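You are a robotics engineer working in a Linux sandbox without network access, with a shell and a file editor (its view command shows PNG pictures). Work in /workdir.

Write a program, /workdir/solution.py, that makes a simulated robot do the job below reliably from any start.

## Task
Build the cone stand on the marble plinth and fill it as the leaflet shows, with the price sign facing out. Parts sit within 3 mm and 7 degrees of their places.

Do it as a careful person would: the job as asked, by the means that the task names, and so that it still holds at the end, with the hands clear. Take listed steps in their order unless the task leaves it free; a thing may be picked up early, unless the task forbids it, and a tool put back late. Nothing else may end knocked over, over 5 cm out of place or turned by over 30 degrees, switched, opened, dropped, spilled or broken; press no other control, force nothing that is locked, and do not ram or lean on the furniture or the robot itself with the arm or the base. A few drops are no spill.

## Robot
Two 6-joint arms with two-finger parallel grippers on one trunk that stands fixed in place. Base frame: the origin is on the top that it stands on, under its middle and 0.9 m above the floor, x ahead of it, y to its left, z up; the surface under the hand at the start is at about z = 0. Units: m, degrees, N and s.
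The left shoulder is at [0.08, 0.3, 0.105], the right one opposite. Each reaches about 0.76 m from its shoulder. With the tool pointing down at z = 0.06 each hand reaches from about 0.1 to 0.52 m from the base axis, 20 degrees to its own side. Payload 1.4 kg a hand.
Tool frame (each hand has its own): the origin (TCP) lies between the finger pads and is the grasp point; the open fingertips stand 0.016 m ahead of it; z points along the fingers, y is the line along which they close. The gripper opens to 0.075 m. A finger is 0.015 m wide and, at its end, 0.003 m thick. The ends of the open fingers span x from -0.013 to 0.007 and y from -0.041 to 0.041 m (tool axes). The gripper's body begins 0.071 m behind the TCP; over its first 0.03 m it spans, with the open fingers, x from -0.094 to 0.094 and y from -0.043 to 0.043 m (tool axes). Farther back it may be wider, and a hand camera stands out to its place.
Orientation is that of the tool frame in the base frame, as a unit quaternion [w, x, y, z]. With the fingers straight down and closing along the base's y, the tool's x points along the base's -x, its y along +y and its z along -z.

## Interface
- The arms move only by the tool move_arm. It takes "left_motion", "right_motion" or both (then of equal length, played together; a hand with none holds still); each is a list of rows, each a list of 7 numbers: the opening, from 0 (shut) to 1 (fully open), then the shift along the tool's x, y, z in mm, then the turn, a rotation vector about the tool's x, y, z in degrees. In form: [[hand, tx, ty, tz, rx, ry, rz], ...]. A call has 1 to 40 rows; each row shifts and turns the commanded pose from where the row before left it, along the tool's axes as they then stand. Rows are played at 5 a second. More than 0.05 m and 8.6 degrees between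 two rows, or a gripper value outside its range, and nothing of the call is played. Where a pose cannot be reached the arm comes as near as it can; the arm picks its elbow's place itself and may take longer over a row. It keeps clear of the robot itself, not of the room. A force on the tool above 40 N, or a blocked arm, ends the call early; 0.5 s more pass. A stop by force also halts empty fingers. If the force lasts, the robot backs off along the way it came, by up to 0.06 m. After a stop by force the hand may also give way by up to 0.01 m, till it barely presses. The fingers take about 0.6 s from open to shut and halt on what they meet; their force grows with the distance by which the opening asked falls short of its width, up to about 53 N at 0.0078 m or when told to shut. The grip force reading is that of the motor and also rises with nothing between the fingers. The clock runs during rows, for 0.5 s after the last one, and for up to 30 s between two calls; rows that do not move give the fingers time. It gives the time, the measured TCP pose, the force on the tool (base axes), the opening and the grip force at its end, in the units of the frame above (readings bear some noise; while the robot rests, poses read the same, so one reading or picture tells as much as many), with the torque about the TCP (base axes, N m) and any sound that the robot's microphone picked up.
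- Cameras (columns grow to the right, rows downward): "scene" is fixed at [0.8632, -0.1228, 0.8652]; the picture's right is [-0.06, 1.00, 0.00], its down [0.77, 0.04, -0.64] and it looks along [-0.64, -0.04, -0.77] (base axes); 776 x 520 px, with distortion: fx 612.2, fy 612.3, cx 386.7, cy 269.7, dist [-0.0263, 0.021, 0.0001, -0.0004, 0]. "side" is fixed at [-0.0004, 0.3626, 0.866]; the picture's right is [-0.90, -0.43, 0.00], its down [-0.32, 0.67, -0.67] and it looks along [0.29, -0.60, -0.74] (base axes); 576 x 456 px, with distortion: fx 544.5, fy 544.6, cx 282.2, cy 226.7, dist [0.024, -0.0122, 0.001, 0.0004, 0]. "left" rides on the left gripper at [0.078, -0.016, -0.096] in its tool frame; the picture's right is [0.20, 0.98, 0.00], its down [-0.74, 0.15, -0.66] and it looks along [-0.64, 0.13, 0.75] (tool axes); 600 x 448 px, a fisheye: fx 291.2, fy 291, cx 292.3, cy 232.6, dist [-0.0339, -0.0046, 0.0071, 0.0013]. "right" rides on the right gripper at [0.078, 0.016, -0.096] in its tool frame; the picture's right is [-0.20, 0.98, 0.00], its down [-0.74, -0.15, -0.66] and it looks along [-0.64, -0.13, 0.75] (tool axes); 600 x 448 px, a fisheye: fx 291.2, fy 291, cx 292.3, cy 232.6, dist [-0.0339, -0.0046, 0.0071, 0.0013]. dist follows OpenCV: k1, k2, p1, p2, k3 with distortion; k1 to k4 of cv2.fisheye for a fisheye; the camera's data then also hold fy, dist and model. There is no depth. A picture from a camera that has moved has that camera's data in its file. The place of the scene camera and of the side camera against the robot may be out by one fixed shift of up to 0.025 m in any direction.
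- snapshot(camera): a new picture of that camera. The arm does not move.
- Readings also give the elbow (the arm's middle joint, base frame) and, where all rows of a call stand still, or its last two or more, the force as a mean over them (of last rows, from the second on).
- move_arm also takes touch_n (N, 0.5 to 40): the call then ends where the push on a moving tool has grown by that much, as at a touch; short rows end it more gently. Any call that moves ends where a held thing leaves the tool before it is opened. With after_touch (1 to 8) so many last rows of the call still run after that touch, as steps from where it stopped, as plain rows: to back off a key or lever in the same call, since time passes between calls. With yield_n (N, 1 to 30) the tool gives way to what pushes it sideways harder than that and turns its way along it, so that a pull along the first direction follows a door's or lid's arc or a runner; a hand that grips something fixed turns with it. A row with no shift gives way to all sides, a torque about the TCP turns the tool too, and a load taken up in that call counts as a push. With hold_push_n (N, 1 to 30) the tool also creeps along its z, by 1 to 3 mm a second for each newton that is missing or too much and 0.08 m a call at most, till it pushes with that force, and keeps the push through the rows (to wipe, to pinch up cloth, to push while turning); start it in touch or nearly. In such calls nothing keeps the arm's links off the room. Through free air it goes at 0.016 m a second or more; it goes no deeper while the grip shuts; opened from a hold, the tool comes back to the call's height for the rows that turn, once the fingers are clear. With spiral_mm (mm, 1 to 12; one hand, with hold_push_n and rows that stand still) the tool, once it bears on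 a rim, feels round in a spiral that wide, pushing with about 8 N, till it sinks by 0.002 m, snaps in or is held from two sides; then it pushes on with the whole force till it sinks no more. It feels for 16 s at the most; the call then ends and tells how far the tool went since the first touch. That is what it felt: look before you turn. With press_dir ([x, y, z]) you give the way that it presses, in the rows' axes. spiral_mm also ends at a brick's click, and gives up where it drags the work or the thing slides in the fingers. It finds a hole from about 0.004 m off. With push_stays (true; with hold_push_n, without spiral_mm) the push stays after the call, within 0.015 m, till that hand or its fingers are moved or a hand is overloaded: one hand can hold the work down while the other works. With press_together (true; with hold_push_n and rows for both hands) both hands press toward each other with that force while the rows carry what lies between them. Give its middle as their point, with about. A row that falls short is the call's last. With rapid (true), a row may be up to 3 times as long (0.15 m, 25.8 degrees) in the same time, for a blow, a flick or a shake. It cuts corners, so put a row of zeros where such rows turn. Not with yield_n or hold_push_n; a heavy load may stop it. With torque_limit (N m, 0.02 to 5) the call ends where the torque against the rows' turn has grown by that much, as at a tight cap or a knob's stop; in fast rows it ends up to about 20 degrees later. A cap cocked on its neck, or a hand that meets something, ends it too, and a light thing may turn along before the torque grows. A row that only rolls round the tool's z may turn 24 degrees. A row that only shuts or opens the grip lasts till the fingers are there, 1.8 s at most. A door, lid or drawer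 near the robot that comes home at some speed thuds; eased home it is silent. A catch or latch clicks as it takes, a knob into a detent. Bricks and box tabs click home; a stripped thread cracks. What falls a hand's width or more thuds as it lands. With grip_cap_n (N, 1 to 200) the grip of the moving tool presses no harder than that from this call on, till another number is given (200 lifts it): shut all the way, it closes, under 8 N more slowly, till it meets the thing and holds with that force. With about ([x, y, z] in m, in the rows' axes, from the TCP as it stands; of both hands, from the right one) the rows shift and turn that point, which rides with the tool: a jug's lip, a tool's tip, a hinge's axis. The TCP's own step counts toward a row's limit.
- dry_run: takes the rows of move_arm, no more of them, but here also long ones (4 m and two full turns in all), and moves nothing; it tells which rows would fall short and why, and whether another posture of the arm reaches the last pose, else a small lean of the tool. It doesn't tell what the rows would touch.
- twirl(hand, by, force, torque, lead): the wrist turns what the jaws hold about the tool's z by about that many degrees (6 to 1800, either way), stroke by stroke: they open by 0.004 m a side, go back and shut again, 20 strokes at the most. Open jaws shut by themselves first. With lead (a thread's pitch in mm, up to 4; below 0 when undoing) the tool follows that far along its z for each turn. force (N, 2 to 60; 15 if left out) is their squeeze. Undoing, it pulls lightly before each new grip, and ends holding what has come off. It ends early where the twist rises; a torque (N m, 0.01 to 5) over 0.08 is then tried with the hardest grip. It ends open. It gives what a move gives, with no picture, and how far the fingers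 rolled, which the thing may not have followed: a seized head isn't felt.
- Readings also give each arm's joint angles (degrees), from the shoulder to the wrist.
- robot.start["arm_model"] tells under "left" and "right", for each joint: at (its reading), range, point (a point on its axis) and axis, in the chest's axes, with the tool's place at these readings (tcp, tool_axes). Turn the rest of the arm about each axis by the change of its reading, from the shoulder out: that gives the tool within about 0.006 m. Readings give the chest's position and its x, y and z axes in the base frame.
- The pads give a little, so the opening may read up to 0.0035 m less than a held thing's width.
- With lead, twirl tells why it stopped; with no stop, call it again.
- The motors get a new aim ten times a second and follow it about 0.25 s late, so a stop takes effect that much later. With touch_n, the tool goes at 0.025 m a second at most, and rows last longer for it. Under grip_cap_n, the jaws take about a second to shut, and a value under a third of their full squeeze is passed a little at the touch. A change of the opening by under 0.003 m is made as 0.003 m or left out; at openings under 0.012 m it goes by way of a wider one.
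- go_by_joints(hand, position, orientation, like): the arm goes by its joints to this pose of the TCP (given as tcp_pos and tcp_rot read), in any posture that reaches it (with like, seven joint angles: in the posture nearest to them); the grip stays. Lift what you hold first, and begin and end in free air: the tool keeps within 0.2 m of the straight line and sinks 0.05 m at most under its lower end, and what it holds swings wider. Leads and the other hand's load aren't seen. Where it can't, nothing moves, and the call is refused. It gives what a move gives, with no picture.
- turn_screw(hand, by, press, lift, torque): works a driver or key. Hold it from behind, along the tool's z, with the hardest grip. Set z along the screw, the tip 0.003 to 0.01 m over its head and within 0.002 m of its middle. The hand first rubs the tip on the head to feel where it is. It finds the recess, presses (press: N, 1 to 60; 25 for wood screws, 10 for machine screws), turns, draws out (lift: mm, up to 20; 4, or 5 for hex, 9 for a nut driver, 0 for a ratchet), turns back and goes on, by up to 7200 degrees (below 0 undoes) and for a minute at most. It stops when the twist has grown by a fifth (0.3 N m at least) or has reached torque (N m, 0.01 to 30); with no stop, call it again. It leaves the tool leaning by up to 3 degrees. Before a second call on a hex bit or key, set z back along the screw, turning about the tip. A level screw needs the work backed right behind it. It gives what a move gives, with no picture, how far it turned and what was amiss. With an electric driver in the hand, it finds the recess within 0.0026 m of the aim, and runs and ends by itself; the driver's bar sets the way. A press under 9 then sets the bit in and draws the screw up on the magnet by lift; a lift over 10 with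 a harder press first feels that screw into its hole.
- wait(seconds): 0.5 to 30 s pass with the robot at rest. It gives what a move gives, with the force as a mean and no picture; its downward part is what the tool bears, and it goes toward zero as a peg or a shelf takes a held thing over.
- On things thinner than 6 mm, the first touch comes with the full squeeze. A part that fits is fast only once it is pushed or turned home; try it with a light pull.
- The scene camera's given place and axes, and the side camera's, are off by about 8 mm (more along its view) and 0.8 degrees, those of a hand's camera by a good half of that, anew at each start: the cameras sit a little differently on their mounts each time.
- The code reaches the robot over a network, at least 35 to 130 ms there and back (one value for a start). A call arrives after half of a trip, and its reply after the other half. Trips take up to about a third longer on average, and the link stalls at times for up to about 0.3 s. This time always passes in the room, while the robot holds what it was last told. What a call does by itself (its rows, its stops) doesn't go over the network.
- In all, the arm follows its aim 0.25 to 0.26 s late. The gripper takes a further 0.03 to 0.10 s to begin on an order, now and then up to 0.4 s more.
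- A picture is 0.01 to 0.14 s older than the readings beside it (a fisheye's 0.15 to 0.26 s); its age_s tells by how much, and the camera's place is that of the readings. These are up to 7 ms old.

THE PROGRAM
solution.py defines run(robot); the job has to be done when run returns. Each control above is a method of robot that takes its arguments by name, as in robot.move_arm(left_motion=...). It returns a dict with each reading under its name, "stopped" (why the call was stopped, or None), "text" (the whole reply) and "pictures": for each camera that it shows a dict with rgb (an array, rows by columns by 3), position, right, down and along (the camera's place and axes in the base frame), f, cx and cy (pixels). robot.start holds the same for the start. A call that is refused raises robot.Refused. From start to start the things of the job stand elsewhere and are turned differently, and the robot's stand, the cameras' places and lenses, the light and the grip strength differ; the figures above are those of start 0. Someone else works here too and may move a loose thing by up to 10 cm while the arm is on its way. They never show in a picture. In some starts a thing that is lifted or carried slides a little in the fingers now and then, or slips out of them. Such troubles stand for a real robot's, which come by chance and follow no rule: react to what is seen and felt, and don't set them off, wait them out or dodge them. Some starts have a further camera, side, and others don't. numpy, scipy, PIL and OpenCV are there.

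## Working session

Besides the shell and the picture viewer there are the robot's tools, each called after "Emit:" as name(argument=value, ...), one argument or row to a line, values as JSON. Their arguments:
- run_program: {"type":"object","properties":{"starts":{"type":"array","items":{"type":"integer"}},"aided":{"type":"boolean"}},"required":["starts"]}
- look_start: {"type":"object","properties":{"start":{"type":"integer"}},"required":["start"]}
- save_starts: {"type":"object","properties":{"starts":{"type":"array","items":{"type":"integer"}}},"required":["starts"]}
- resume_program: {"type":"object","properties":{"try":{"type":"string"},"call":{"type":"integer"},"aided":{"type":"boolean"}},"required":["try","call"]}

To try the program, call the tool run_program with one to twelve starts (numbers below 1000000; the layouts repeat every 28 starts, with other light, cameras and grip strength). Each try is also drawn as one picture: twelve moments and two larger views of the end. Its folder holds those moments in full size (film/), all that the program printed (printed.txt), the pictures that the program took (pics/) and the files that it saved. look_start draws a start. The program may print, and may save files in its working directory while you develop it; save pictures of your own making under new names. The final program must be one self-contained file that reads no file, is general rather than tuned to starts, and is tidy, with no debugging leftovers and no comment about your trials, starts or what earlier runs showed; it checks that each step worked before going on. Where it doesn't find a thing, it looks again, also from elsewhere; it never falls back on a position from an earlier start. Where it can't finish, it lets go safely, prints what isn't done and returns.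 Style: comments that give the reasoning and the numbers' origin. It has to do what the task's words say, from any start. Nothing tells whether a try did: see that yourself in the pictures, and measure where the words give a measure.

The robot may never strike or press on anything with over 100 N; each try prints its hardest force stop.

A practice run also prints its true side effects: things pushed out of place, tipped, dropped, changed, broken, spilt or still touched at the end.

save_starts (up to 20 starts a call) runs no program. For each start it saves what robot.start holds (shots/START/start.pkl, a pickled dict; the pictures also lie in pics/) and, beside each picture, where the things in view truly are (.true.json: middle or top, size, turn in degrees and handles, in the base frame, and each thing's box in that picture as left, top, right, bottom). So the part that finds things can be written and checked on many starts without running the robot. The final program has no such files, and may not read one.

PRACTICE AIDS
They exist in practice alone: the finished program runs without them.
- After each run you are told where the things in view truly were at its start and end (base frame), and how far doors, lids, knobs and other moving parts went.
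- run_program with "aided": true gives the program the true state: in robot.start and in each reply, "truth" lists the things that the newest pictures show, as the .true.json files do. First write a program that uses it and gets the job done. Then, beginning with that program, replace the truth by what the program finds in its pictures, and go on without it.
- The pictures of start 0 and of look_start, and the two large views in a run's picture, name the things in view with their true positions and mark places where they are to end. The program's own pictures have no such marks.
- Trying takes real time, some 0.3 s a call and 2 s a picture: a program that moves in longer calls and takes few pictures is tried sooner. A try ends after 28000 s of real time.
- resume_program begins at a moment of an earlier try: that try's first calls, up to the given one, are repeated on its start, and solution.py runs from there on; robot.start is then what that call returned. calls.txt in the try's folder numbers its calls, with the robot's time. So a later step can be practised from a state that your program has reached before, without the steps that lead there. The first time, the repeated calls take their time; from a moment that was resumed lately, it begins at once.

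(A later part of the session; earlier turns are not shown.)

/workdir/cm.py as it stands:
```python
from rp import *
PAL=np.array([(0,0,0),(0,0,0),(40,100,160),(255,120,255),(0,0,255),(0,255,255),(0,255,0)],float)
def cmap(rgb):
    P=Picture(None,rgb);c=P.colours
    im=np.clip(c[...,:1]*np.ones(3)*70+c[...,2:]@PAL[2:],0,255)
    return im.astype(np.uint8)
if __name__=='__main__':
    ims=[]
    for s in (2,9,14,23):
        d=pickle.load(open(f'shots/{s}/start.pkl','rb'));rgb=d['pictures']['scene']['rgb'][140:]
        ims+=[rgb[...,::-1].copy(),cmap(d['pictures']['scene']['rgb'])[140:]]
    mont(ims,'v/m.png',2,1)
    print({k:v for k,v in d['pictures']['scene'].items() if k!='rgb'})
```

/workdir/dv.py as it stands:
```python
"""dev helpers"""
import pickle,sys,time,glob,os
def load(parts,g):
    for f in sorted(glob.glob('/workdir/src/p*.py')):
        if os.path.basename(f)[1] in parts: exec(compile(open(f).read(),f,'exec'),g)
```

```bash
cd /workdir; for r in 114 116; do echo == $r; awk '/PICK price sign/{f=1} f' runs/011_start$r/printed.txt | cut -c1-230 | head -120; done
```

```text
== 114
#327 959s PICK price sign right at [ 373.8 -311.4   36.8] grasp [ 0.  -2.3 25.7] y [-1. -0. -0.] z [ 0.   0.3 -1. ] w 57.0 tool z [ 0.3 -0.  -1. ] lift 28
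#330 966s look r prsi+103/138(3)
#333 970s look r prsi+106/138(3)
#336 973s look r prsi+117/138(3)
#339 977s look r prsi+117/132(1) local [ 4.2 -0.3 24.7] | slid [-0.  0.  0.  0.  0.  0.] sd [0.6 0.9 0.6 0.4 0.4 0.5]
#339 977s   held gap 56.9 grip 52
#339 977s plan price sign 4.8 right via 0s
#339 977s PLACE price sign stopover [ 193.7 -301.1   36.9] release 0
#341 985s look r pabo+40/41(2) prsi+118/132(0) | slid [ 0.1  0.2 -0.1  0.4  0.3  0.1] sd [0.7 0.7 0.6 0.4 0.4 0.5]
#342 985s look r pabo+41/42(1) prsi+117/133(0) | slid [ 0.1  0.2 -0.2  0.4  0.4  0.2] sd [0.7 0.6 0.5 0.3 0.3 0.4]
#346 990s look r pabo+39/40(2) prsi+112/133(0) | slid [ 0.1  0.2 -0.2  0.5  0.3  0.2] sd [0.8 0.6 0.5 0.3 0.2 0.3]
#349 994s look r pabo+38/38(1) prsi+98/112(0) | slid [ 0.1  0.2 -0.1  0.5 -0.4  0.2] sd [0.9 0.9 0.8 0.5 0.4 0.5]
#352 998s look r prsi+96/138(1)
#354 1006s look r prsi+106/138(1)
#354 1006s plan price sign 6.8 left direct 0s
#354 1006s PICK price sign left at [ 194.  -301.9   35.7] grasp [ 0.  -2.1 19.1] y [-1. -0. -0.] z [ 0.   0.7 -0.7] w 57.0 tool z [-0.  -0.7 -0.7] lift 28
#361 1038s look l prsi+105/126(5)
#363 1040s look l prsi+105/138(4)
#366 1043s look l prsi+98/138(1)
#369 1048s look l prsi+98/132(7) local [11.7  0.7 12.2] | slid [-0. -0.  0.  0.  0.  0.] sd [0.9 0.9 0.6 1.1 0.3 0.8]
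#369 1048s   held gap 56.9 grip 52
#369 1048s plan price sign 8.8 left direct 0s
#369 1048s PLACE price sign goal [263.8  66.   35.2] release 0
#374 1076s look l pl+92/103(2) prsi?78/133(0)>74/129(1)>73/131(2)>71/129(1) | slid [ 0.  0. -0. -0.  0. -0.] sd [0.5 1.2 1.  2.4 0.9 1.2] at [ 1.5 -0.9 26.3 -0.3  0.  -0.1]
#374 1076s WATCH
#377 1090s look r pl+46/46(5) prsi+32/37(2) | slid [ 0.2  0.2 -0.1  0.9 -1.1  0.5] sd [0.4 0.5 0.9 0.8 0.8 0.7] at [ 1.1 -0.8 26.8 -1.4  0.4  0.8]
#379 1091s look l pl+95/111(1) prsi?74/134(1)>76/133(9)>78/140(13)>76/135(18) | slid [ 0.2  0.2 -0.1  0.9 -1.1  0.5] sd [0.4 0.6 0.9 0.8 0.8 0.7] at [-1.1  1.5 29.8  0.2  0.1  0. ]
#380 1091s look r pl+45/51(1) prsi+29/32(1) | slid [ 0.4  0.2 -0.2  1.  -1.3  0.7] sd [0.4 0.5 0.9 0.7 0.7 0.6] at [-1.   1.6 29.9 -0.1 -0.   0.3]
#387 1100s look l pl+88/100(2) prsi+85/132(0) | slid [ 0.1  0.3 -0.3  1.  -1.3  0.6] sd [0.2 0.3 0.2 0.6 0.3 0.4] at [ 0.1  0.2 16.7  0.4  0.2 -0.1]
#388 1100s look r pl+45/46(1) prsi+24/26(1) | slid [ 0.1  0.3 -0.2  1.1 -1.4  0.6] sd [0.2 0.3 0.2 0.6 0.3 0.4] at [ 0.2  0.2 16.7  0.2  0.2  0. ]
#391 1104s look l pl+29/33(0) prsi+62/104(5) | slid [-1.3  0.1 -0.8  1.2 -1.1  0.7] sd [0.3 0.6 0.2 1.6 0.3 0.7] at [-0.  -1.7 -1.1  0.6 -0.   0.3]
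#392 1104s look r pl+44/45(1) prsi?17/17(0) | slid [-1.3  0.1 -0.7  1.2 -1.1  0.7] sd [0.3 0.6 0.3 1.6 0.3 0.7] at [-0.  -1.7 -1.1  0.6 -0.   0.3]
#397 1122s look l pl+91/97(1) prsi+89/139(12)
#399 1129s look l pl+49/63(1) prsi-66/138(27)>54/126(228)>37/100(46) DET[prsi [261.4  59.2  31.6] 50/71]
#402 1141s look l pl+90/99(2) prsi-39/101(12)>54/93(357)>46/117(1911)
#408 1178s look r pl+46/63(0) prsi+34/57(75)>45/60(86)
#414 1212s look l pl+83/102(1) prsi?49/98(20)>50/95(51)>35/96(173)
#416 1219s look l pl+63/70(3) prsi?50/102(4)>52/109(49)>49/99(113)
#422 1252s look r pl+68/84(1) prsi+43/82(10)>44/68(92)>47/59(150)
#422 1252s sits price sign False [ -13.2   14.5    2.7   22.6 -118.5  -37.1]
#422 !! the price sign has not stayed in its place
#428 1285s look l pl+75/92(1) prsi-31/127(4)>35/134(279)>62/152(1636)
#430 1291s look l pl+95/112(1) prsi-28/126(10)>50/122(642)>77/131(4047)
#433 1305s look s pl+28/35(2)
#435 1314s look l pl+102/113(1) prsi?28/122(10)>39/139(175) DET[prsi [447.8 313.   40.2] 99/128]
#440 1345s look r prsi-13/158(5)>40/152(560)>41/152(1028)
#446 1380s look l pl+45/63(1) prsi+4/154(3)>32/111(1196)>52/76(3769)
#446 1380s plan price sign -9.7 left direct 2s
#446 1380s PICK price sign left at [466.  309.6  59.3] grasp [ 3.2  0.  33.1] y [-0. -1. -0.] z [-0.3  0.  -1. ] w 5.0 tool z [ 0.7 -0.5 -0.5] lift 28
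#450 1394s look l prsi+3/75(1)>2/43(32)>38/39(11479)
#452 !! the price sign is no longer where it was
#454 1406s look l prsi-18/138(23)>24/136(566)>46/129(10111)
#456 1413s look l prsi-11/158(4)>28/150(79)>64/148(8455)
#459 1426s look s pl+31/40(0)
#461 1435s look l pl+112/135(0) prsi?22/156(1)>33/155(64)
#463 1444s look l pl+90/106(2) prsi?23/142(3)>36/140(116)
#465 1450s look l pl+61/76(1) prsi?1/156(2)>8/156(50)
#467 1455s look l pl+99/121(2) prsi?9/146(29)>10/146(32)
#470 1467s look l pl+65/76(0) prsi?8/76(1)>9/39(25) DET[boca [374.9 515.1  -0. ] 38/40]
#472 1474s look l pl+77/100(1) DET[prsi [ 396.6 -113.3   16. ] 95/130]
#475 1492s look l prsi+41/49(11)
#475 1492s plan price sign -inf right direct 2s
#475 !! no good grasp brings the price sign on
#481 1529s look r prsi+39/49(5)
#481 1529s plan price sign -inf right direct 2s
#481 !! no good grasp brings the price sign on
#483 1538s look r pl+63/79(1) prsi+32/32(5)
#483 1538s plan price sign -inf right direct 2s
#483 !! no good grasp brings the price sign on
#485 1547s look r pl+23/24(0) prsi+38/43(12)
#485 1547s plan price sign -inf right direct 2s
#485 !! no good grasp brings the price sign on
#487 1558s look r pl+69/81(3) prsi+37/54(3)
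#487 1558s plan price sign -inf right direct 2s
#487 !! no good grasp brings the price sign on
#489 1569s look r pl+20/25(0) prsi+39/48(2)
#489 1569s plan price sign -inf right direct 2s
#489 !! no good grasp brings the price sign on
#492 1582s look r prsi+38/51(1)
#492 1582s plan price sign -inf right direct 1s
#492 !! no good grasp brings the price sign on
#494 1593s look r pl+42/53(1) prsi+29/31(1)
#494 1593s plan price sign -inf right direct 2s
#494 !! no good grasp brings the price sign on
#496 1602s look r prsi+39/49(1)
#496 1602s plan price sign -inf right direct 2s
#496 !! no good grasp brings the price sign on
Not in place: price sign
right [2.9, 0.52, -0.27, 0.0, -0.66, -0.4] [-0.28, 0.03, 0.69, 3.33, -1.86, -0.4] [0.0, 0.05, 0.0, 0.51, 0.55, 0.0] [0.0, 0.0, -0.0, -0.0, 0.0, 0.0] [-0.97, -0.24, 1.31, -0.12, 0.11, 0.16]
left [-1.0, -7.58, -0.72, -0.27, -0.74, -1.14] [-0.79, 0.15, -0.3, -0.26, 2.89, -6.21] [0.0, 0.05, 0.05, 0.46, 0.81, 0.0] [0.0, 0.0, 0.0, 0.0, 0.0, -0.0] [-2.76, -2.98, -2.17, -0.26, -0.15, 0.06]
   pl [264.1  22.4   0.3] pabo [ 276.3 -239.1   -0.2] cobo [403.4 352.4  -0.1] le [527.2 -28.3  -0. ] sh [263.9   8.6  82.3] fiup [149.4   7.4  52.5] seup [379.4   9.4  52.8] prsi [ 396.3 -145.3    5.4] reco [331.3   9.3  73.2] ye
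real 2594 s, cpu 153 s
== 116
#387 1119s PICK price sign right at [ 423.7 -592.4   36.8] grasp [ 0.  -0.8 19.9] y [-1. -0. -0.] z [ 0.   0.3 -1. ] w 57.0 tool z [ 0.3  0.  -1. ] lift 28
#390 1129s look r prsi+115/139(2)
#394 1134s look r prsi+122/139(3)
#397 1137s look r prsi+123/138(2)
#400 1142s look r prsi+114/127(2) local [ 3.7 -0.3 20.7] | slid [ 0.  0.  0. -0.  0.  0.] sd [0.6 1.1 0.7 0.4 0.4 0.5]
#400 1142s   held gap 57.0 grip 53
#400 1142s plan price sign -9.4 right via 0s
#400 1142s PLACE price sign stopover [ 244.6 -615.1   36.8] release 0
#402 1151s look r pabo+39/40(2) prsi+107/128(0) | slid [ 0.1  0.1 -0.1  0.   0.4 -0. ] sd [1.  0.8 0.7 0.4 0.3 0.5]
#404 1153s look r pabo+40/41(0) prsi+110/128(1) | slid [ 0.3  0.1 -0.3 -0.2  0.2 -0.2] sd [1.  0.7 0.6 0.3 0.3 0.4]
#408 1157s look r pabo+39/39(1) prsi+118/128(0) | slid [ 0.3  0.1 -0.4 -0.2  0.3 -0.2] sd [1.  0.7 0.6 0.3 0.2 0.3]
#410 1159s look r pabo+39/39(0) prsi+118/129(0) | slid [ 0.3  0.1 -0.5 -0.2  0.3 -0.2] sd [1.  0.6 0.5 0.3 0.2 0.3]
#413 1163s look r pabo+39/39(0) prsi+108/128(0) | slid [ 0.4  0.1 -0.6 -0.2  0.  -0.3] sd [1.2 1.  0.9 0.5 0.3 0.5]
#414 1166s WATCH
#416 1167s look r pabo+40/42(1) prsi+114/129(0) | slid [ 0.4  0.1 -0.6 -0.1 -0.1 -0.3] sd [1.1 0.7 0.7 0.3 0.3 0.4]
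#423 1175s look r pabo+39/39(1) prsi+121/129(0) | slid [ 0.4  0.1 -0.5 -0.1  0.1 -0.3] sd [1.1 0.7 0.6 0.3 0.2 0.3]
#426 1179s look r pabo+38/38(0) prsi+96/109(0) | slid [ 0.4  0.1 -0.5  0.  -0.1 -0. ] sd [1.2 1.  0.9 0.5 0.4 0.5]
#429 1183s look r prsi+108/138(2)
#431 1188s look r pl+24/24(0) prsi+119/138(3)
#431 1188s plan price sign -7.4 right direct 0s
#431 1188s PICK price sign right at [ 246.5 -615.5   36.3] grasp [ 6.2  0.  31.8] y [-0. -1. -0.] z [-0.5  0.  -0.9] w 5.0 tool z [ 0.5  0.1 -0.9] lift 28
#434 1196s look r pl+27/27(0) prsi+58/66(1)
#437 1199s look r pl+23/23(0) prsi+52/61(5)
#442 1205s look r prsi+50/56(1)
#445 1210s look r prsi+38/66(21) local [12.5  1.6 34.2] | slid [-0.  0.  0. -0. -0. -0.] sd [1.4 0.5 0.8 0.4 1.  0.4]
#445 1210s   held gap 4.8 grip 53
#445 1210s plan price sign -9.4 right via 0s
#445 1210s PLACE price sign stopover [ 423.6 -592.1   36.8] release 0
#448 1220s look r pabo+42/45(0) prsi+37/56(6) | slid [ 3.5 -0.1  0.4 -0.  -2.6  0. ] sd [1.3 1.2 1.1 0.4 1.9 0.4]
#451 1223s look r pabo+44/44(1) prsi+33/65(5)>46/52(245) | slid [1.2 4.4 4.  5.6 2.8 1.3] sd [1.5 1.3 1.4 0.5 0.9 0.4]
#454 1226s look r pabo+47/47(1) prsi+42/55(0) | slid [1.3 4.6 3.7 5.7 2.8 1.3] sd [1.3 1.2 1.2 0.4 0.7 0.3]
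#456 1228s look r pabo+44/47(1) prsi+38/55(1) | slid [1.5 4.7 3.5 5.7 2.6 1.2] sd [1.2 1.2 1.  0.3 0.6 0.3]
#459 1232s look r pabo+45/46(1) prsi+37/41(2) DET[boca [ 349.7 -768.8    0. ] 15/16] | slid [1.9 5.1 2.6 6.  2.3 1.4] sd [1.5 1.3 1.3 0.4 1.  0.4]
#462 1236s look r prsi+38/62(3)
#464 1244s look r prsi+50/68(20) boca?14/40(3)>16/40(6)
#464 1244s plan price sign -7.4 right direct 0s
#464 1244s PICK price sign right at [ 423.7 -594.3   36.5] grasp [ 6.2  0.  31.8] y [-0. -1. -0.] z [-0.5  0.  -0.9] w 5.0 tool z [ 0.  -0.5 -0.9] lift 28
#467 1252s look r prsi+37/67(2)
#470 1255s look r prsi+38/61(5) boca?14/35(0)>12/33(0)
#473 1259s look r prsi+28/57(3)>36/56(13) boca?16/36(3)>18/35(2)
#476 1263s look r prsi+43/53(1) boca?13/40(2)>14/40(2) local [10.1 -0.7 31.6] | slid [ 0. -0.  0. -0. -0. -0.] sd [1.  1.4 0.9 0.4 0.7 0.4]
#476 1263s   held gap 4.8 grip 53
#476 1263s plan price sign -3.0 right direct 0s
#476 1263s PLACE price sign goal [ 181.1 -183.5   35.2] release 7
#480 1290s look r pl+49/61(2) prsi+36/52(1) | slid [-0.1 -0.  -0.1 -0.3  0.5  0.2] sd [0.9 0.3 0.8 0.4 0.8 0.4] at [ 0.6  0.3 28.6  0.6  0.  -0. ]
#481 1290s look r pl+51/60(0) prsi+38/53(0) | slid [-0.   0.1 -0.1 -0.3  0.3  0.1] sd [0.8 0.3 0.7 0.3 0.6 0.3] at [ 0.6  0.4 28.6  0.6 -0.1 -0.1]
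#485 1295s look r pl+48/55(1) prsi+34/53(1) | slid [ 0.1  0.1 -0.2 -0.2  0.1  0. ] sd [0.7 0.3 0.7 0.3 0.6 0.3] at [-0.1  0.3 15.8  0.  -0.2 -0. ]
#488 1298s look r pl+46/56(1) prsi+30/51(0) | slid [ 0.3  0.2 -0.4 -0.1 -0.2 -0. ] sd [0.8 0.3 0.8 0.4 1.  0.4] at [-0.2  1.2 10.4  0.2 -0.4  0.1]
#489 1300s WATCH
#492 1316s look l pl+105/115(2) prsi+30/33(7) | slid [-0.5 -0.3  1.5 -0.3  0.1  0.2] sd [0.5 1.1 0.4 0.4 0.6 0.5] at [ 3.4  0.5 28.4  0.3 -0.4 -0. ]
#494 1318s look r pl+48/59(1) prsi+37/54(1) | slid [-0.7 -0.4  2.  -0.5  0.2  0.1] sd [0.4 0.2 0.3 0.3 0.5 0.3] at [ 1.2 -0.4 29.2  0.2 -0.1 -0.3]
#495 1318s look l pl+105/119(1) prsi+26/34(6) | slid [-0.9 -0.5  2.3 -0.5 -0.1  0. ] sd [0.3 0.2 0.2 0.3 0.5 0.3] at [ 1.7 -0.5 29.4  0.2 -0.4 -0.3]
#498 1321s look r pl+46/56(2) prsi+31/53(1)>32/53(2)>33/49(246)>33/45(507) | slid [ 11.9   5.7 -19.   -2.8  -8.5  -8.7] sd [3.7 0.6 4.6 0.7 3.6 0.4] at [-14.4   8.    0.2  -2.2  -8.3  -8.6]
#499 1321s look l pl+92/104(0) prsi?0/7(-1) | slid [ 11.9   5.7 -19.   -2.8  -8.5  -8.7] sd [3.7 0.6 4.6 0.7 3.7 0.4] at [-14.4   8.    0.2  -2.2  -8.3  -8.6]
#500 !! the right arm cannot reach where it should go
#500 1325s plan price sign -16.9 right via 1s
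#500 !! no good grasp brings the price sign on
#500 1325s plan price sign -16.9 right via 1s
#500 !! no good grasp brings the price sign on
#500 1325s plan price sign -16.9 right via 1s
#500 !! no good grasp brings the price sign on
#500 1325s plan price sign -16.9 right via 1s
#500 !! no good grasp brings the price sign on
#500 1325s plan price sign -16.9 right via 1s
#500 !! no good grasp brings the price sign on
#500 1325s plan price sign -16.9 right via 1s
#500 !! no good grasp brings the price sign on
#500 1325s plan price sign -16.9 right via 1s
#500 !! no good grasp brings the price sign on
#500 1325s plan price sign -16.9 right via 1s
#500 !! no good grasp brings the price sign on
#500 1325s plan price sign -16.9 right via 1s
#500 !! no good grasp brings the price sign on
#500 1325s plan price sign -16.9 right via 1s
#500 !! no good grasp brings the price sign on
#500 1325s PLACE price sign stopover [ 244.7 -615.    36.8] release 0
#508 1397s look r pl+42/42(0) pabo+93/103(1) prsi+45/62(12) boca?9/40(1)>12/40(3) | slid [ 10.3   5.5 -16.1  -4.1  -7.6 -10.2] sd [2.4 0.4 1.8 0.4 1.2 0.4]
#510 1398s look r pl+45/45(0) pabo+91/100(1) prsi+49/62(2) boca?13/40(4)>21/40(11) | slid [  9.8   5.5 -15.1  -4.3  -7.6 -10.5] sd [2.1 0.4 1.5 0.3 0.9 0.3]
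#518 1408s look r pl+37/39(0) pabo+92/104(0) prsi+49/63(1) boca?6/40(11)>11/40(7) | slid [  9.3   5.4 -14.8  -4.4  -7.2 -10.4] sd [1.9 0.4 1.4 0.3 0.7 0.2]
#521 1412s look r pabo+91/100(1) prsi+36/48(1) boca?9/40(1)>8/40(3) | slid [  9.2   5.3 -15.6  -4.5  -6.9 -10.5] sd [2.  0.6 1.5 0.4 1.5 0.3]
#522 1415s WATCH
#524 1416s look r pl+45/46(0) pabo+92/99(1) prsi+52/61(1) boca?6/40(8)>17/40(22) | slid [  8.8   5.3 -15.   -4.6  -6.6 -10.5] sd [1.8 0.4 1.3 0.3 0.9 0.3]
#527 1419s look r pl+41/42(0) pabo+91/104(0) prsi+49/62(0) boca?13/40(3)>14/40(5) | slid [  8.8   5.3 -14.9  -4.6  -6.6 -10.5] sd [1.7 0.4 1.2 0.3 0.8 0.2]
#530 1424s look r pl+25/27(0) pabo+87/104(1) prsi+35/47(0) boca?9/40(5)>9/40(5) | slid [  8.6   5.4 -15.   -4.4  -6.3 -10.8] sd [1.8 0.5 1.4 0.4 1.5 0.3]
#531 1426s WATCH
#533 1428s look r pl+47/47(0) pabo+95/102(1) prsi+49/63(1) boca?8/40(6)>23/40(33) | slid [  8.5   5.4 -14.8  -4.5  -6.4 -10.7] sd [1.7 0.4 1.2 0.3 1.  0.3]
#537 1432s look r pl+42/42(0) pabo+94/104(2) prsi+52/63(0) boca?12/40(2)>8/40(1) | slid [  8.6   5.3 -14.7  -4.6  -6.5 -10.6] sd [1.6 0.4 1.1 0.3 0.8 0.2]
#539 1434s look r pl+40/42(0) pabo+92/104(1) prsi+51/63(0) boca?13/40(1)>14/40(2) | slid [  8.6   5.3 -14.7  -4.6  -6.5 -10.6] sd [1.6 0.4 1.1 0.2 0.7 0.2]
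   #541 TEXT ['the right tool went since the first touch: [-0.0022, -0.0026, -0.0037]']
#543 1455s look r pabo+92/100(1) prsi+34/47(0) boca?8/40(1)>9/40(4) | slid [  8.8   5.2 -14.8  -4.6  -6.7 -10.5] sd [1.7 0.6 1.3 0.4 1.4 0.4]
#544 1458s WATCH
#547 1461s look r pl+47/47(0) pabo+94/101(1) prsi+52/61(1) boca?10/40(1)>8/40(2) | slid [  9.2   5.2 -14.9  -4.6  -7.3 -10.5] sd [1.6 0.4 1.1 0.3 0.9 0.3]
#551 1465s look r pl+40/40(0) pabo+96/104(3) prsi+52/62(1) boca?11/40(4)>10/40(6) | slid [  9.    5.2 -14.9  -4.7  -7.1 -10.5] sd [1.6 0.4 1.  0.3 0.8 0.2]
   #553 TEXT ['the right tool went since the first touch: [0.002, -0.0051, -0.0062]']
#555 1487s look r pabo+73/86(3) prsi+24/37(7) boca?16/40(2)>17/40(12) | slid [  8.8   5.1 -15.6  -4.3  -6.8  -9.4] sd [1.8 0.6 1.2 0.5 1.6 0.4]
#556 1490s WATCH
#560 1513s look l prsi+30/123(10)>109/124(182) | slid [-2.1  7.4 -2.6 -0.5 -1.7 -1.7] sd [1.7 1.7 0.9 1.2 0.6 0.8]
#563 !! the right hand is held up: something is in its way
Not in place: price sign
right [0.13, 3.22, -1.49, 0.07, -0.8, 0.39] [0.27, -0.17, 0.45, 0.49, -0.74, 4.37] [0.0, 0.06, -0.01, 0.44, 0.79, 0.0] [0.0, 0.0, 0.0, 0.0, 0.0, 0.0] [4.64, -4.5, 2.74, -0.62, 0.08, -0.29]
left [-0.65, -2.79, -2.38, -0.03, -1.19, 0.41] [0.29, 0.47, -0.39, 2.22, 0.31, -2.45] [0.0, 0.04, 0.16, 0.32, 0.59, 0.0] [0.0, -0.0, -0.0, -0.0, 0.0, 0.0] [0.93, 1.24, 6.0, 0.2, -0.06, 0.11]
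   pl [ 214.  -160.5    0.2] pabo [ 315.5 -535.4   -0.2] cobo [412.  104.1  -0.1] le [ 521.1 -281.2   -0. ] sh [ 225.3 -153.1   82.3] fiup [158.9 -58.9  52.6] seup [ 291.7 -246.4   52.9] prsi [ 209.9 -615.5   45.6] reco [186.  -97
real 2627 s, cpu 137 s
```

```bash
cd /workdir; cat sh.py zm.py t12.py rp.py; ls runs/011_start114 runs/011_start114/film
```

```text
"""show logged pictures with the believed outlines: sh.py run n1 n2 ... (state after the picture)"""
from rp import *
import rp
from cm import cmap
class R: pass
_jobs={}
def newjob(D):
    r=R();r.start=D['start'];r.Refused=Exception;return Job(r)
def restore(job,L,n,after=False):
    """state just before call n (after: just before the next call)"""
    e=L[n-1+after];S=job.scene;names={t.name:t for t in S.things};names.update({a.side:a for a in S.arms});names[None]=None
    last=[f['r'] for f in L[:n-1+after] if 'left_tcp_pos' in f['r']]
    for a in S.arms:
        a.q=None
        if last: a.take(last[-1])
        a.q=e['q'][a.side];a.errors=e['err'][a.side].copy();a.nudge(0);a.held=None;a.command=e['cmd'][a.side]
    S.overview.local=e['over']
    for t in S.things:
        t.misses,t.confirmed=e.get('flags',{}).get(t.name,(0,True))
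        if t.name in e['things']:
            c,t.local,_=e['things'][t.name];t.carrier=names[c]
            if t.held: t.carrier.held=t
        elif t.carrier is None or t.carrier.known: t.local=None
    S.belief.cov=[f['cov'] for f in L[:n+after] if 'cov' in f][-1].copy()
    return e
def camera_of(job,name): return job.scene.overview if name=='scene' else [a for a in job.arms if a.side==name][0].camera
def show(job,L,n,sc=1.0,after=True):
    restore(job,L,n,after);c=L[n-1]['kw']['camera'];rgb=L[n-1]['r']['pictures'][c]['rgb']
    im=overlay(job,type('A',(),dict(camera=camera_of(job,c))),rgb,sc);cv2.putText(im,str(n),(5,20),0,.7,(0,255,255),2);return im
if __name__=='__main__':
    D=readlog(sys.argv[1]);L=D['log'];job=newjob(D);ns=[int(a) for a in sys.argv[2:] if a.isdigit()];ims=[]
    for n in ns:
        ims.append(show(job,L,n,1.1 if len(ns)<=4 else .85))
        if 'c' in sys.argv: ims.append(cv2.resize(cmap(L[n-1]['r']['pictures'][L[n-1]['kw']['camera']]['rgb']),ims[-1].shape[1::-1]))
    mont(ims,'v/m.png',2 if len(ims)<=4 else 3)
"""zoom: zm.py run n:thing ..."""
from sh import *
D=readlog(sys.argv[1]);L=D['log'];job=newjob(D);ims=[]
for a in sys.argv[2:]:
    n,name=a.split(':');n=int(n);restore(job,L,n,True);c=L[n-1]['kw']['camera'];cam=camera_of(job,c);rgb=L[n-1]['r']['pictures'][c]['rgb']
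    t=[t for t in job.scene.things if name in t.name][0];px=cam.project(moved(inv(cam.pose)@t.pose,t.shape.balls[:,:3]));lo,hi=px.min(0),px.max(0)
    half=int(max(hi-lo)/2+25);mid=((lo+hi)/2).astype(int);sc=210/half
    M=np.array([[sc,0,210-sc*mid[0]],[0,sc,210-sc*mid[1]]]);g=(255*(rgb/255.)**.6).astype(np.uint8)
    raw=cv2.warpAffine(np.ascontiguousarray(g[...,::-1]),M,(420,420),flags=cv2.INTER_CUBIC);im=raw.copy()
    S=job.scene;pick=S.visible(cam,cam.pose,t.shape,t.pose,S.solids([t]),S.robot_balls());T=inv(cam.pose)@t.pose
    for u in cam.project(moved(T,t.shape.outline(inv(T)[:3,3],pick)[0])): cv2.circle(im,tuple(np.rint(M@[*u,1]).astype(int).tolist()),1,(255,255,0),-1)
    ims+=[raw,im,cv2.warpAffine(cmap(rgb),M,(420,420))]
mont(ims,'v/m.png',3)
import sys
from rp import *
run,a,b=sys.argv[1],int(sys.argv[2]),int(sys.argv[3])
L=readlog(run)['log']
for e,f in zip(L[a-1:b],L[a:b+1]):
    r=e['r']
    if e['call']=='snapshot':
        print(e['n'],'snap',e['kw'],*['%s %s|'%(t['name'][:9],np.round(np.array(t['centre'])*1000).astype(int)) for t in r.get('truth',[]) if len(sys.argv)>4 and sys.argv[4] in t['name']]);continue
    for s in ('left','right'):
        if s+'_motion' in e['kw']:
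            rows=np.array(e['kw'][s+'_motion']);p=np.array(r[s+'_tcp_pos'])*1000
            print(e['n'],'%.1f'%r['clock'],s,len(rows),'g%.0f'%(rows[-1,0]*75),'sum',rows[:,1:].sum(0),'p',p,'cmd-read',f['cmd'][s][:3,3]-p,'F',r[s+'_force'],'q',np.degrees(f['q'][s]).round(),'gap',r[s+'_finger_gap'],r['stopped'],{k:v for k,v in e['kw'].items() if 'motion' not in k})
"""offline replay of a log"""
from dv import *
load('1234567',globals())
from mont import mont
from tr import truth
np.set_printoptions(precision=1,suppress=True,linewidth=190)
def overlay(job,arm,rgb,sc=1.0,things=None):
    S=job.scene;cam=arm.camera
    im=cv2.resize(np.ascontiguousarray(rgb[...,::-1]),None,fx=sc,fy=sc,interpolation=cv2.INTER_CUBIC)
    for t in things or S.things:
        if not t.known: continue
        pick=S.visible(cam,cam.pose,t.shape,t.pose,S.solids([t]),S.robot_balls())
        if not len(pick): continue
        T=inv(cam.pose)@t.pose;P=t.shape.outline(inv(T)[:3,3],pick)[0]
        for u in cam.project(moved(T,P)): cv2.circle(im,tuple(((u+.5)*sc).astype(int).tolist()),1,(255,255,0),-1)
    return im
def readlog(run): return pickle.load(open(glob.glob(f'/workdir/runs/{run}/log.pkl')[0],'rb'))
def pics(run):
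    return [(e['n'],e['kw']['camera'],e['r']['pictures'][e['kw']['camera']]['rgb']) for e in readlog(run)['log'] if e['call']=='snapshot']
runs/011_start114:
calls.txt
film
film.png
log.pkl
pics
printed.txt
solution.py

runs/011_start114/film:
00_0s.png
01_57s.png
02_114s.png
03_184s.png
04_269s.png
05_378s.png
06_602s.png
07_839s.png
08_1094s.png
09_1285s.png
10_1426s.png
11_1616s.png
```

```bash
cd /workdir; export OMP_NUM_THREADS=1 OPENBLAS_NUM_THREADS=1; python zm.py 011_start114 374:sign 397:sign 399:sign 402:sign
```

```text
(no output)
```

View /workdir/v/m.png

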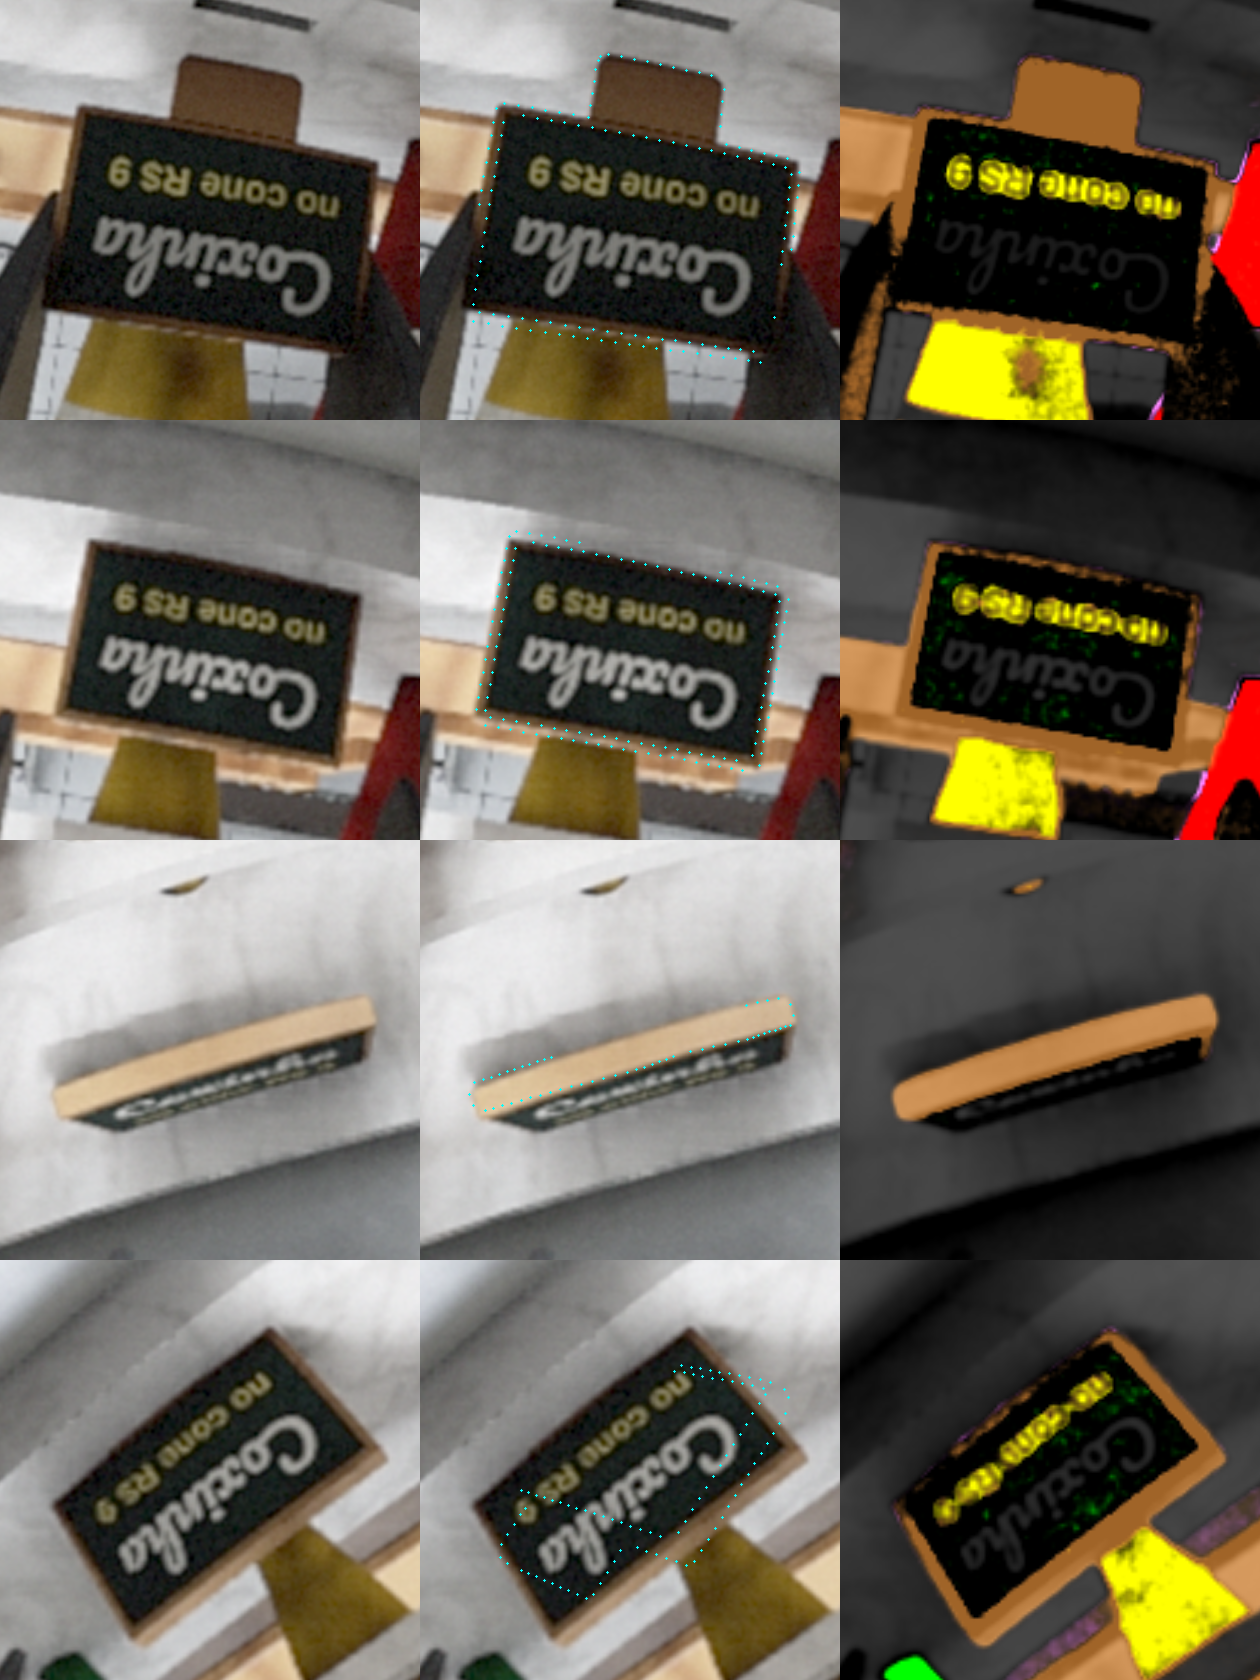

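```bash
cd /workdir; for r in 120; do echo == $r; awk '/plan price sign/{f=1} f' runs/011_start$r/printed.txt | cut -c1-210 | head -175; done
```

```text
== 120
#295 846s plan price sign -2.3 right via 1s
#295 846s PICK price sign right at [ 413.2 -318.9   36.9] grasp [ 0.  0. 20.] y [-1. -0. -0.] z [ 0.  0. -1.] w 57.0 tool z [ 0. -0. -1.] lift 28
#298 854s look r prsi+100/139(1)
#301 857s look r prsi+109/139(3)
#304 860s look r prsi+115/139(1)
#307 864s look r prsi+98/117(1) local [-0.9 -0.1 18.1] | slid [ 0.  0.  0.  0. -0.  0.] sd [0.6 0.9 0.8 0.4 0.5 0.5]
#307 864s   held gap 56.9 grip 57
#307 864s plan price sign -2.3 right via 1s
#307 864s PLACE price sign stopover [ 322.6 -318.6   36.9] release 0
#309 874s look r pabo+57/57(3) prsi+96/118(0) | slid [ 0.1  0.1 -0.1  0.2 -0.9  0. ] sd [0.8 0.7 0.7 0.4 0.5 0.5]
#310 874s look r pabo+57/57(1) prsi+97/118(0) | slid [ 0.1  0.1 -0.   0.2 -0.9  0. ] sd [0.8 0.6 0.6 0.3 0.4 0.4]
#315 879s look r pabo+49/55(2) prsi+99/118(2) | slid [ 0.1  0.1 -0.1  0.2 -0.5  0. ] sd [0.8 0.6 0.6 0.3 0.3 0.3]
#318 882s look r pabo+55/55(1) prsi+79/100(0) | slid [ 0.2  0.1 -0.2  0.3 -0.9  0.2] sd [0.9 0.8 0.8 0.5 0.5 0.5]
#321 886s look r prsi+114/132(1)
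#324 898s look r pl+60/61(0) prsi+97/138(2)
#324 898s plan price sign -2.3 right via 1s
#324 898s PICK price sign right at [ 322.4 -318.8   35.3] grasp [ 0.  0. 20.] y [1. 0. 0.] z [ 0.  0. -1.] w 57.0 tool z [ 0. -0. -1.] lift 28
#327 908s look r prsi+53/68(1)
#330 911s look r prsi+60/68(4)
#332 913s look r pl+28/31(1) prsi+59/68(1)
#335 917s look r pl+30/33(0) prsi+54/59(1) local [-0.4 -0.  18.4] | slid [ 0. -0.  0.  0. -0.  0.] sd [0.9 0.7 0.8 0.5 0.9 0.8]
#335 917s   held gap 56.9 grip 57
#335 917s plan price sign -2.3 right via 1s
#335 917s PLACE price sign stopover [ 323.  -318.4   36.8] release 0
#337 921s look r pl+31/33(1) pabo+79/94(1) prsi+57/58(0) | slid [-0.2 -0.1  0.1 -0.2  0.5 -0.1] sd [0.9 0.7 0.8 0.5 0.8 0.7]
#339 922s look r pl+28/31(0) pabo+87/95(1) prsi+50/57(0) | slid [-0.2 -0.2  0.1 -0.4  0.6 -0.2] sd [0.9 0.6 0.7 0.4 0.7 0.6]
#342 925s look r pl+30/33(1) pabo+85/92(1) prsi+53/57(0) | slid [-0.1 -0.2  0.1 -0.4  0.6 -0.3] sd [0.9 0.6 0.7 0.4 0.6 0.5]
#345 929s look r pl+29/33(0) pabo+88/92(1) prsi+38/41(0) | slid [-0.2 -0.3  0.2 -0.4  0.9 -0.2] sd [0.9 0.8 0.9 0.6 0.7 0.6]
#348 933s look r prsi+61/68(1)
#350 939s look r prsi+93/134(3)
#350 939s plan price sign -1.4 left via 1s
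#350 939s PICK price sign left at [ 324.7 -318.1   36.9] grasp [  0.  -10.8  23.3] y [-1. -0. -0.] z [ 0.   0.9 -0.5] w 57.0 tool z [ 0.  -0.9 -0.5] lift 28
#357 976s look l prsi+106/134(3)
#360 979s look l prsi+91/134(4)
#362 981s look l prsi+94/134(1)
#367 986s look l prsi+79/134(1)
#370 990s look l prsi+97/133(3) local [14.2  0.2 21.5] | slid [ 0.  0.  0. -0.  0.  0.] sd [1.4 1.  1.5 1.1 0.3 1. ]
#370 990s   held gap 56.9 grip 57
#370 990s plan price sign -1.4 left via 1s
#370 990s PLACE price sign stopover [218.7 168.1   3. ] release 1.5
#374 1012s look l pl+58/63(3) | slid [ 2.8  0.5 -2.4  1.5 -7.6  0.7] sd [0.3 0.6 0.3 0.9 0.3 0.8] at [ -0.9 -75.8  -7.8 -73.7 -76.   69. ]
#377 1015s look l pl+56/61(1) | slid [ 3.   0.5 -2.6  1.7 -7.8  0.9] sd [0.2 0.5 0.3 0.6 0.2 0.6] at [  4.1 -75.   -7.9 -68.7 -71.8  71.5]
#380 1018s look l pl+59/65(1) | slid [ 3.   0.6 -2.6  1.8 -7.8  1. ] sd [0.2 0.5 0.3 0.5 0.2 0.5] at [  3.  -75.1 -23.7 -67.9 -71.1  71.8]
#384 1023s look l pl+50/58(1) prsi+131/154(9)
#386 1032s look l pl+71/73(1) prsi+121/158(21)
#386 1032s plan price sign -6.1 left via 1s
#386 1032s PICK price sign left at [218.8 167.8   3.1] grasp [  0.  -12.1  11.2] y [-1. -0. -0.] z [ 0.   1.  -0.3] w 57.0 tool z [-0.3 -0.1 -1. ] lift 28
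#389 1042s look l pl+52/56(1) prsi+147/160(3)
#392 1045s look l pl+51/54(4) prsi+148/158(4)
#399 !! the left hand is held up: something is in its way
#401 1064s look l pl+99/106(2) prsi+99/150(43)>127/151(95)
#401 1064s plan price sign -11.2 left via 1s
#401 1064s PICK price sign left at [217.9 164.4   0.9] grasp [  0.  -12.5  17. ] y [1. 0. 0.] z [ 0.  1. -0.] w 57.0 tool z [ 0. -0. -1.] lift 28
#404 1071s look l pl+86/90(2) prsi+153/157(16)
#406 1073s look l pl+77/82(0) prsi+153/156(4)
#408 1075s look l pl+57/59(2) prsi+124/157(3)
#411 1079s look l pl+73/77(1) prsi+104/127(1) local [-17.3   0.   14.6] | slid [ 0.  0.  0.  0. -0.  0.] sd [0.3 0.5 0.5 0.4 0.4 0.6] at [  3.8 -74.  -10.5 -66.7 -69.9  72.1]
#411 1079s   held gap 56.9 grip 57
#411 1079s plan price sign -1.4 left via 1s
#411 1079s PLACE price sign stopover [307. 278.  13.] release 1.5
#414 1097s look l | slid [ 0.3 -0.1 -0.3  0.   0.1 -0.1] sd [0.5 0.6 0.7 0.4 0.4 0.5]
#415 1097s look l | slid [ 0.3 -0.2 -0.3 -0.   0.  -0.1] sd [0.5 0.5 0.6 0.3 0.3 0.4]
#417 1099s look l | slid [ 0.4 -0.2 -0.5 -0.1  0.1 -0.1] sd [0.5 0.5 0.6 0.3 0.3 0.3]
#421 1104s look l pl+23/23(0) prsi+120/154(1)
#423 1109s look l prsi+122/156(9)
#423 1109s plan price sign -3.3 left direct 0s
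#423 1109s PICK price sign left at [308.4 278.3  12.8] grasp [  0.  -10.8  23.3] y [-1. -0. -0.] z [ 0.   0.9 -0.5] w 57.0 tool z [-0.2  0.4 -0.9] lift 28
#426 1119s look l pl+53/54(1) prsi+121/154(2)
#429 1122s look l pl+47/47(1) prsi+110/154(1)
#436 !! the left hand is held up: something is in its way
#438 1138s look l pl+83/92(1) prsi+99/158(13)
#438 1138s plan price sign -5.5 left via 1s
#438 1138s PICK price sign left at [308.2 278.   12.8] grasp [  0.  -12.5  17. ] y [-1. -0. -0.] z [ 0.  1. -0.] w 57.0 tool z [ 0. -0. -1.] lift 28
#441 1145s look l pl+85/91(2) prsi+118/158(8)
#443 1147s look l pl+74/83(1) prsi+132/158(9)
#445 1149s look l pl+50/59(1) prsi+131/158(14)
#448 1153s look l pl+77/91(0) prsi+102/141(2) local [15.1  0.3 13.7] | slid [ 0.  0. -0.  0. -0. -0.] sd [0.4 0.5 0.5 0.4 0.3 0.5]
#448 1153s   held gap 56.9 grip 57
#448 1153s plan price sign -1.4 left via 1s
#448 1153s PLACE price sign stopover [387.1 -47.2   3. ] release 1.5
#451 1169s look l pl+47/63(5) | slid [ 0.2  0.1 -0.3  0.3 -0.4  0.1] sd [0.3 0.5 0.4 0.5 0.3 0.5]
#453 1171s look l pl+46/61(1) | slid [ 0.2  0.1 -0.4  0.4 -0.4  0.1] sd [0.3 0.4 0.3 0.4 0.2 0.4]
#455 1173s look l pl+51/64(1) | slid [ 0.2  0.1 -0.3  0.3 -0.4  0.1] sd [0.3 0.4 0.3 0.3 0.2 0.3]
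#459 1178s look l pl+43/62(12) prsi+132/158(3)
#465 1211s look r pl+22/24(1) prsi+143/157(58)>142/156(69)
#465 1211s plan price sign -6.2 left direct 0s
#465 1211s PICK price sign left at [389.5 -47.6   2.3] grasp [  0.  -10.8  23.3] y [-1. -0. -0.] z [ 0.   0.9 -0.5] w 57.0 tool z [ 0.4  0.2 -0.9] lift 28
#472 1246s look l pl+68/75(2) prsi+131/154(4)
#475 1249s look l pl+72/75(6) prsi+132/154(2)
#477 1251s look l pl+73/76(1) prsi+128/154(1)
#483 !! the left hand is held up: something is in its way
#489 1293s look r pl+38/43(2) prsi+146/156(3)
#489 1293s plan price sign -6.0 left via 1s
#489 1293s PICK price sign left at [388.7 -47.5   2.9] grasp [  0.  -12.5  17. ] y [-1. -0. -0.] z [ 0.  1. -0.] w 57.0 tool z [-0. -0. -1.] lift 28
#496 1328s look l pl+39/61(4) prsi+107/158(21)
#498 1330s look l pl+37/54(4) prsi+113/158(19)
#502 1334s look l pl+41/50(1) prsi+131/158(17)
#505 1339s look l pl+42/60(6) prsi+104/138(2) local [17.2 -0.  12.9] | slid [ 0. -0.  0.  0. -0.  0.] sd [0.3 0.5 0.4 0.4 0.3 0.5]
#505 1339s   held gap 56.9 grip 57
#505 1339s plan price sign -1.4 left via 1s
#505 1339s PLACE price sign stopover [210.7 199.2   3. ] release 1.5
#509 1364s look l | slid [ 0.5 -0.1 -0.6  0.3  0.1  0. ] sd [0.6 0.6 0.6 0.4 0.3 0.4] at [   0.6 -106.    -6.6  -33.6 -107.   107.4]
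#510 1364s look l | slid [ 0.5 -0.1 -0.7  0.3  0.1  0. ] sd [0.5 0.5 0.5 0.3 0.2 0.3] at [   0.6 -106.    -6.6  -33.7 -107.   107.5]
#512 1366s look l | slid [ 0.6 -0.1 -0.7  0.3 -0.   0. ] sd [0.6 0.5 0.6 0.3 0.2 0.3]
#516 1371s look l prsi+115/158(2)
#518 1377s look l pl+70/73(2) prsi+130/156(16)
#518 1377s plan price sign -7.1 left direct 0s
#518 1377s PICK price sign left at [211.8 199.    2.1] grasp [  0.  -10.8  14.3] y [-1. -0. -0.] z [ 0.   0.9 -0.5] w 57.0 tool z [-0.1 -0.5 -0.9] lift 28
#522 1390s look l pl+30/30(1) prsi+145/154(12)
#524 1392s look l pl+30/30(2) prsi+142/154(3)
#526 1393s look l pl+27/27(2) prsi+136/154(2)
#532 !! the left hand is held up: something is in its way
#534 1410s look l pl+57/60(1) prsi+147/158(9)
#534 1410s plan price sign -9.6 left via 1s
#534 1410s PICK price sign left at [210.9 198.3   2.9] grasp [  0.  -12.5   8. ] y [1. 0. 0.] z [ 0.  1. -0.] w 57.0 tool z [ 0. -0. -1.] lift 28
#537 1419s look l pl+94/96(2) prsi+133/157(19)
#539 1421s look l pl+84/86(1) prsi+145/157(18)
#541 1423s look l pl+49/51(1) prsi+137/157(16)
#544 1427s look l pl+76/77(1) prsi+114/133(3) local [-8.5  0.2 14. ] | slid [ 0.  0.  0. -0. -0.  0.] sd [0.4 0.5 0.5 0.4 0.3 0.5] at [   3.7 -105.8   -8.8  -33.3 -105.4  108.9]
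#544 1427s   held gap 56.9 grip 57
#544 1427s plan price sign -6.8 left via 2s
#544 1427s PLACE price sign stopover [370.6 275.1  13. ] release 1.5
#547 1443s look l | slid [ 0.5 -0.  -0.6  0.2 -0.1 -0.1] sd [0.5 0.6 0.6 0.4 0.3 0.5]
#549 1444s look l | slid [ 0.6 -0.  -0.7  0.2 -0.1 -0.1] sd [0.5 0.5 0.6 0.3 0.3 0.3]
#553 1448s look l | slid [ 0.7 -0.1 -0.8  0.1 -0.1 -0.2] sd [0.5 0.5 0.6 0.3 0.2 0.3]
#557 1454s look l prsi+130/156(4)
#559 1461s look l prsi+116/153(9)
#559 1461s plan price sign -6.9 left direct 1s
#559 1461s PICK price sign left at [373.2 274.7  12.5] grasp [  0.  -10.8  14.3] y [-1. -0. -0.] z [ 0.   0.9 -0.5] w 57.0 tool z [-0.1  0.5 -0.9] lift 28
#562 1467s look l pl+44/45(1) prsi+115/154(1)
#564 1469s look l pl+44/44(3) prsi+117/154(1)
#566 1470s look l pl+44/44(0) prsi+112/154(1)
#572 !! the left hand is held up: something is in its way
#574 1487s look l prsi+117/156(5)
#574 1487s plan price sign -5.6 left via 1s
#574 1487s PICK price sign left at [373.1 274.6  12.2] grasp [  0.  -12.5  17. ] y [1. 0. 0.] z [ 0.  1. -0.] w 57.0 tool z [ 0. -0. -1.] lift 28
#577 1493s look l pl+26/27(1) prsi+133/157(1)
#580 1496s look l prsi+127/157(1)
#583 1499s look l prsi+132/157(1)
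#586 1503s look l prsi+107/130(1) local [-18.    0.3  13.7] | slid [-0. -0.  0.  0.  0. -0.] sd [0.5 0.6 0.7 0.4 0.4 0.5]
#586 1503s   held gap 56.9 grip 57
#586 1503s plan price sign -1.4 left via 1s
#586 1503s PLACE price sign stopover [201.8 343.4   3. ] release 1.5
#589 1522s look l pl+38/40(1) | slid [-0.1  0.1  0.1  0.3 -0.2  0.1] sd [0.6 0.6 0.6 0.4 0.3 0.4]
#590 1522s look l pl+38/40(0) | slid [-0.1  0.1  0.1  0.3 -0.2  0.2] sd [0.5 0.5 0.5 0.3 0.3 0.3]
#592 1524s look l pl+43/44(1) | slid [-0.1  0.2  0.1  0.4 -0.2  0.1] sd [0.6 0.4 0.5 0.3 0.2 0.3]
#596 1530s look l pl+45/45(1) prsi+155/157(1)
#599 1542s look l prsi+122/158(22)
#599 1542s plan price sign -1.7 left direct 0s
#599 1542s PICK price sign left at [202.3 344.2   3.5] grasp [  0.  -10.8  23.3] y [-1. -0. -0.] z [ 0.   0.9 -0.5] w 57.0 tool z [ 0.3 -0.4 -0.9] lift 28
#603 1556s look l prsi+139/154(2)
   #604 TEXT ["left hand out of reach, approached as far as the arm can: row 2 (row 2: the arm would meet the robot's body; short by 0.007 m and 0.0 degrees)"]
#607 !! the left hand is held up: out of reach
#610 1571s look l prsi+113/160(9)
#610 1571s plan price sign -5.2 left via 1s
#610 1571s PICK price sign left at [202.4 344.1   3.3] grasp [  0.  -12.5  17. ] y [1. 0. 0.] z [ 0.  1. -0.] w 57.0 tool z [ 0.  0. -1.] lift 28
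#614 1587s look l pl+44/44(2) prsi+144/157(10)
#616 1589s look l pl+32/32(0) prsi+152/157(6)
#622 1596s look l pl+30/31(1) prsi+151/157(6)
#625 1600s look l pl+41/42(0) prsi+124/129(2) local [-17.3   0.2  13.7] | slid [ 0. -0.  0.  0. -0. -0.] sd [0.6 0.5 0.6 0.4 0.4 0.5]
#625 1600s   held gap 56.9 grip 57
#625 1600s plan price sign -1.4 left via 1s
#625 1600s PLACE price sign stopover [429.  271.8  13. ] release 1.5
#628 1617s look l | slid [ 0.1  0.2 -0.   0.4  0.1  0.2] sd [0.7 0.7 0.7 0.4 0.4 0.5]
#630 1618s look l | slid [ 0.2  0.2 -0.1  0.4  0.2  0.2] sd [0.7 0.6 0.6 0.3 0.3 0.4]
#632 1620s look l | slid [ 0.2  0.1 -0.2  0.3  0.1  0.2] sd [0.7 0.6 0.6 0.3 0.3 0.4]
#636 1626s look l prsi+131/156(1)
#638 1634s look l pl+31/34(2) prsi+127/155(4)
#638 1634s plan price sign -2.8 left direct 0s
#638 1634s PICK price sign left at [429.4 270.9  12.7] grasp [  0.  -10.8  23.3] y [-1. -0. -0.] z [ 0.   0.9 -0.5] w 57.0 tool z [ 0.3  0.4 -0.9] lift 28
#641 1644s look l prsi+134/154(1)
#643 1646s look l prsi+126/152(2)
#645 1647s look l prsi+123/154(0)
#651 !! the left hand is held up: something is in its way
#653 1662s look l pl+28/48(4) prsi+122/157(9)
```

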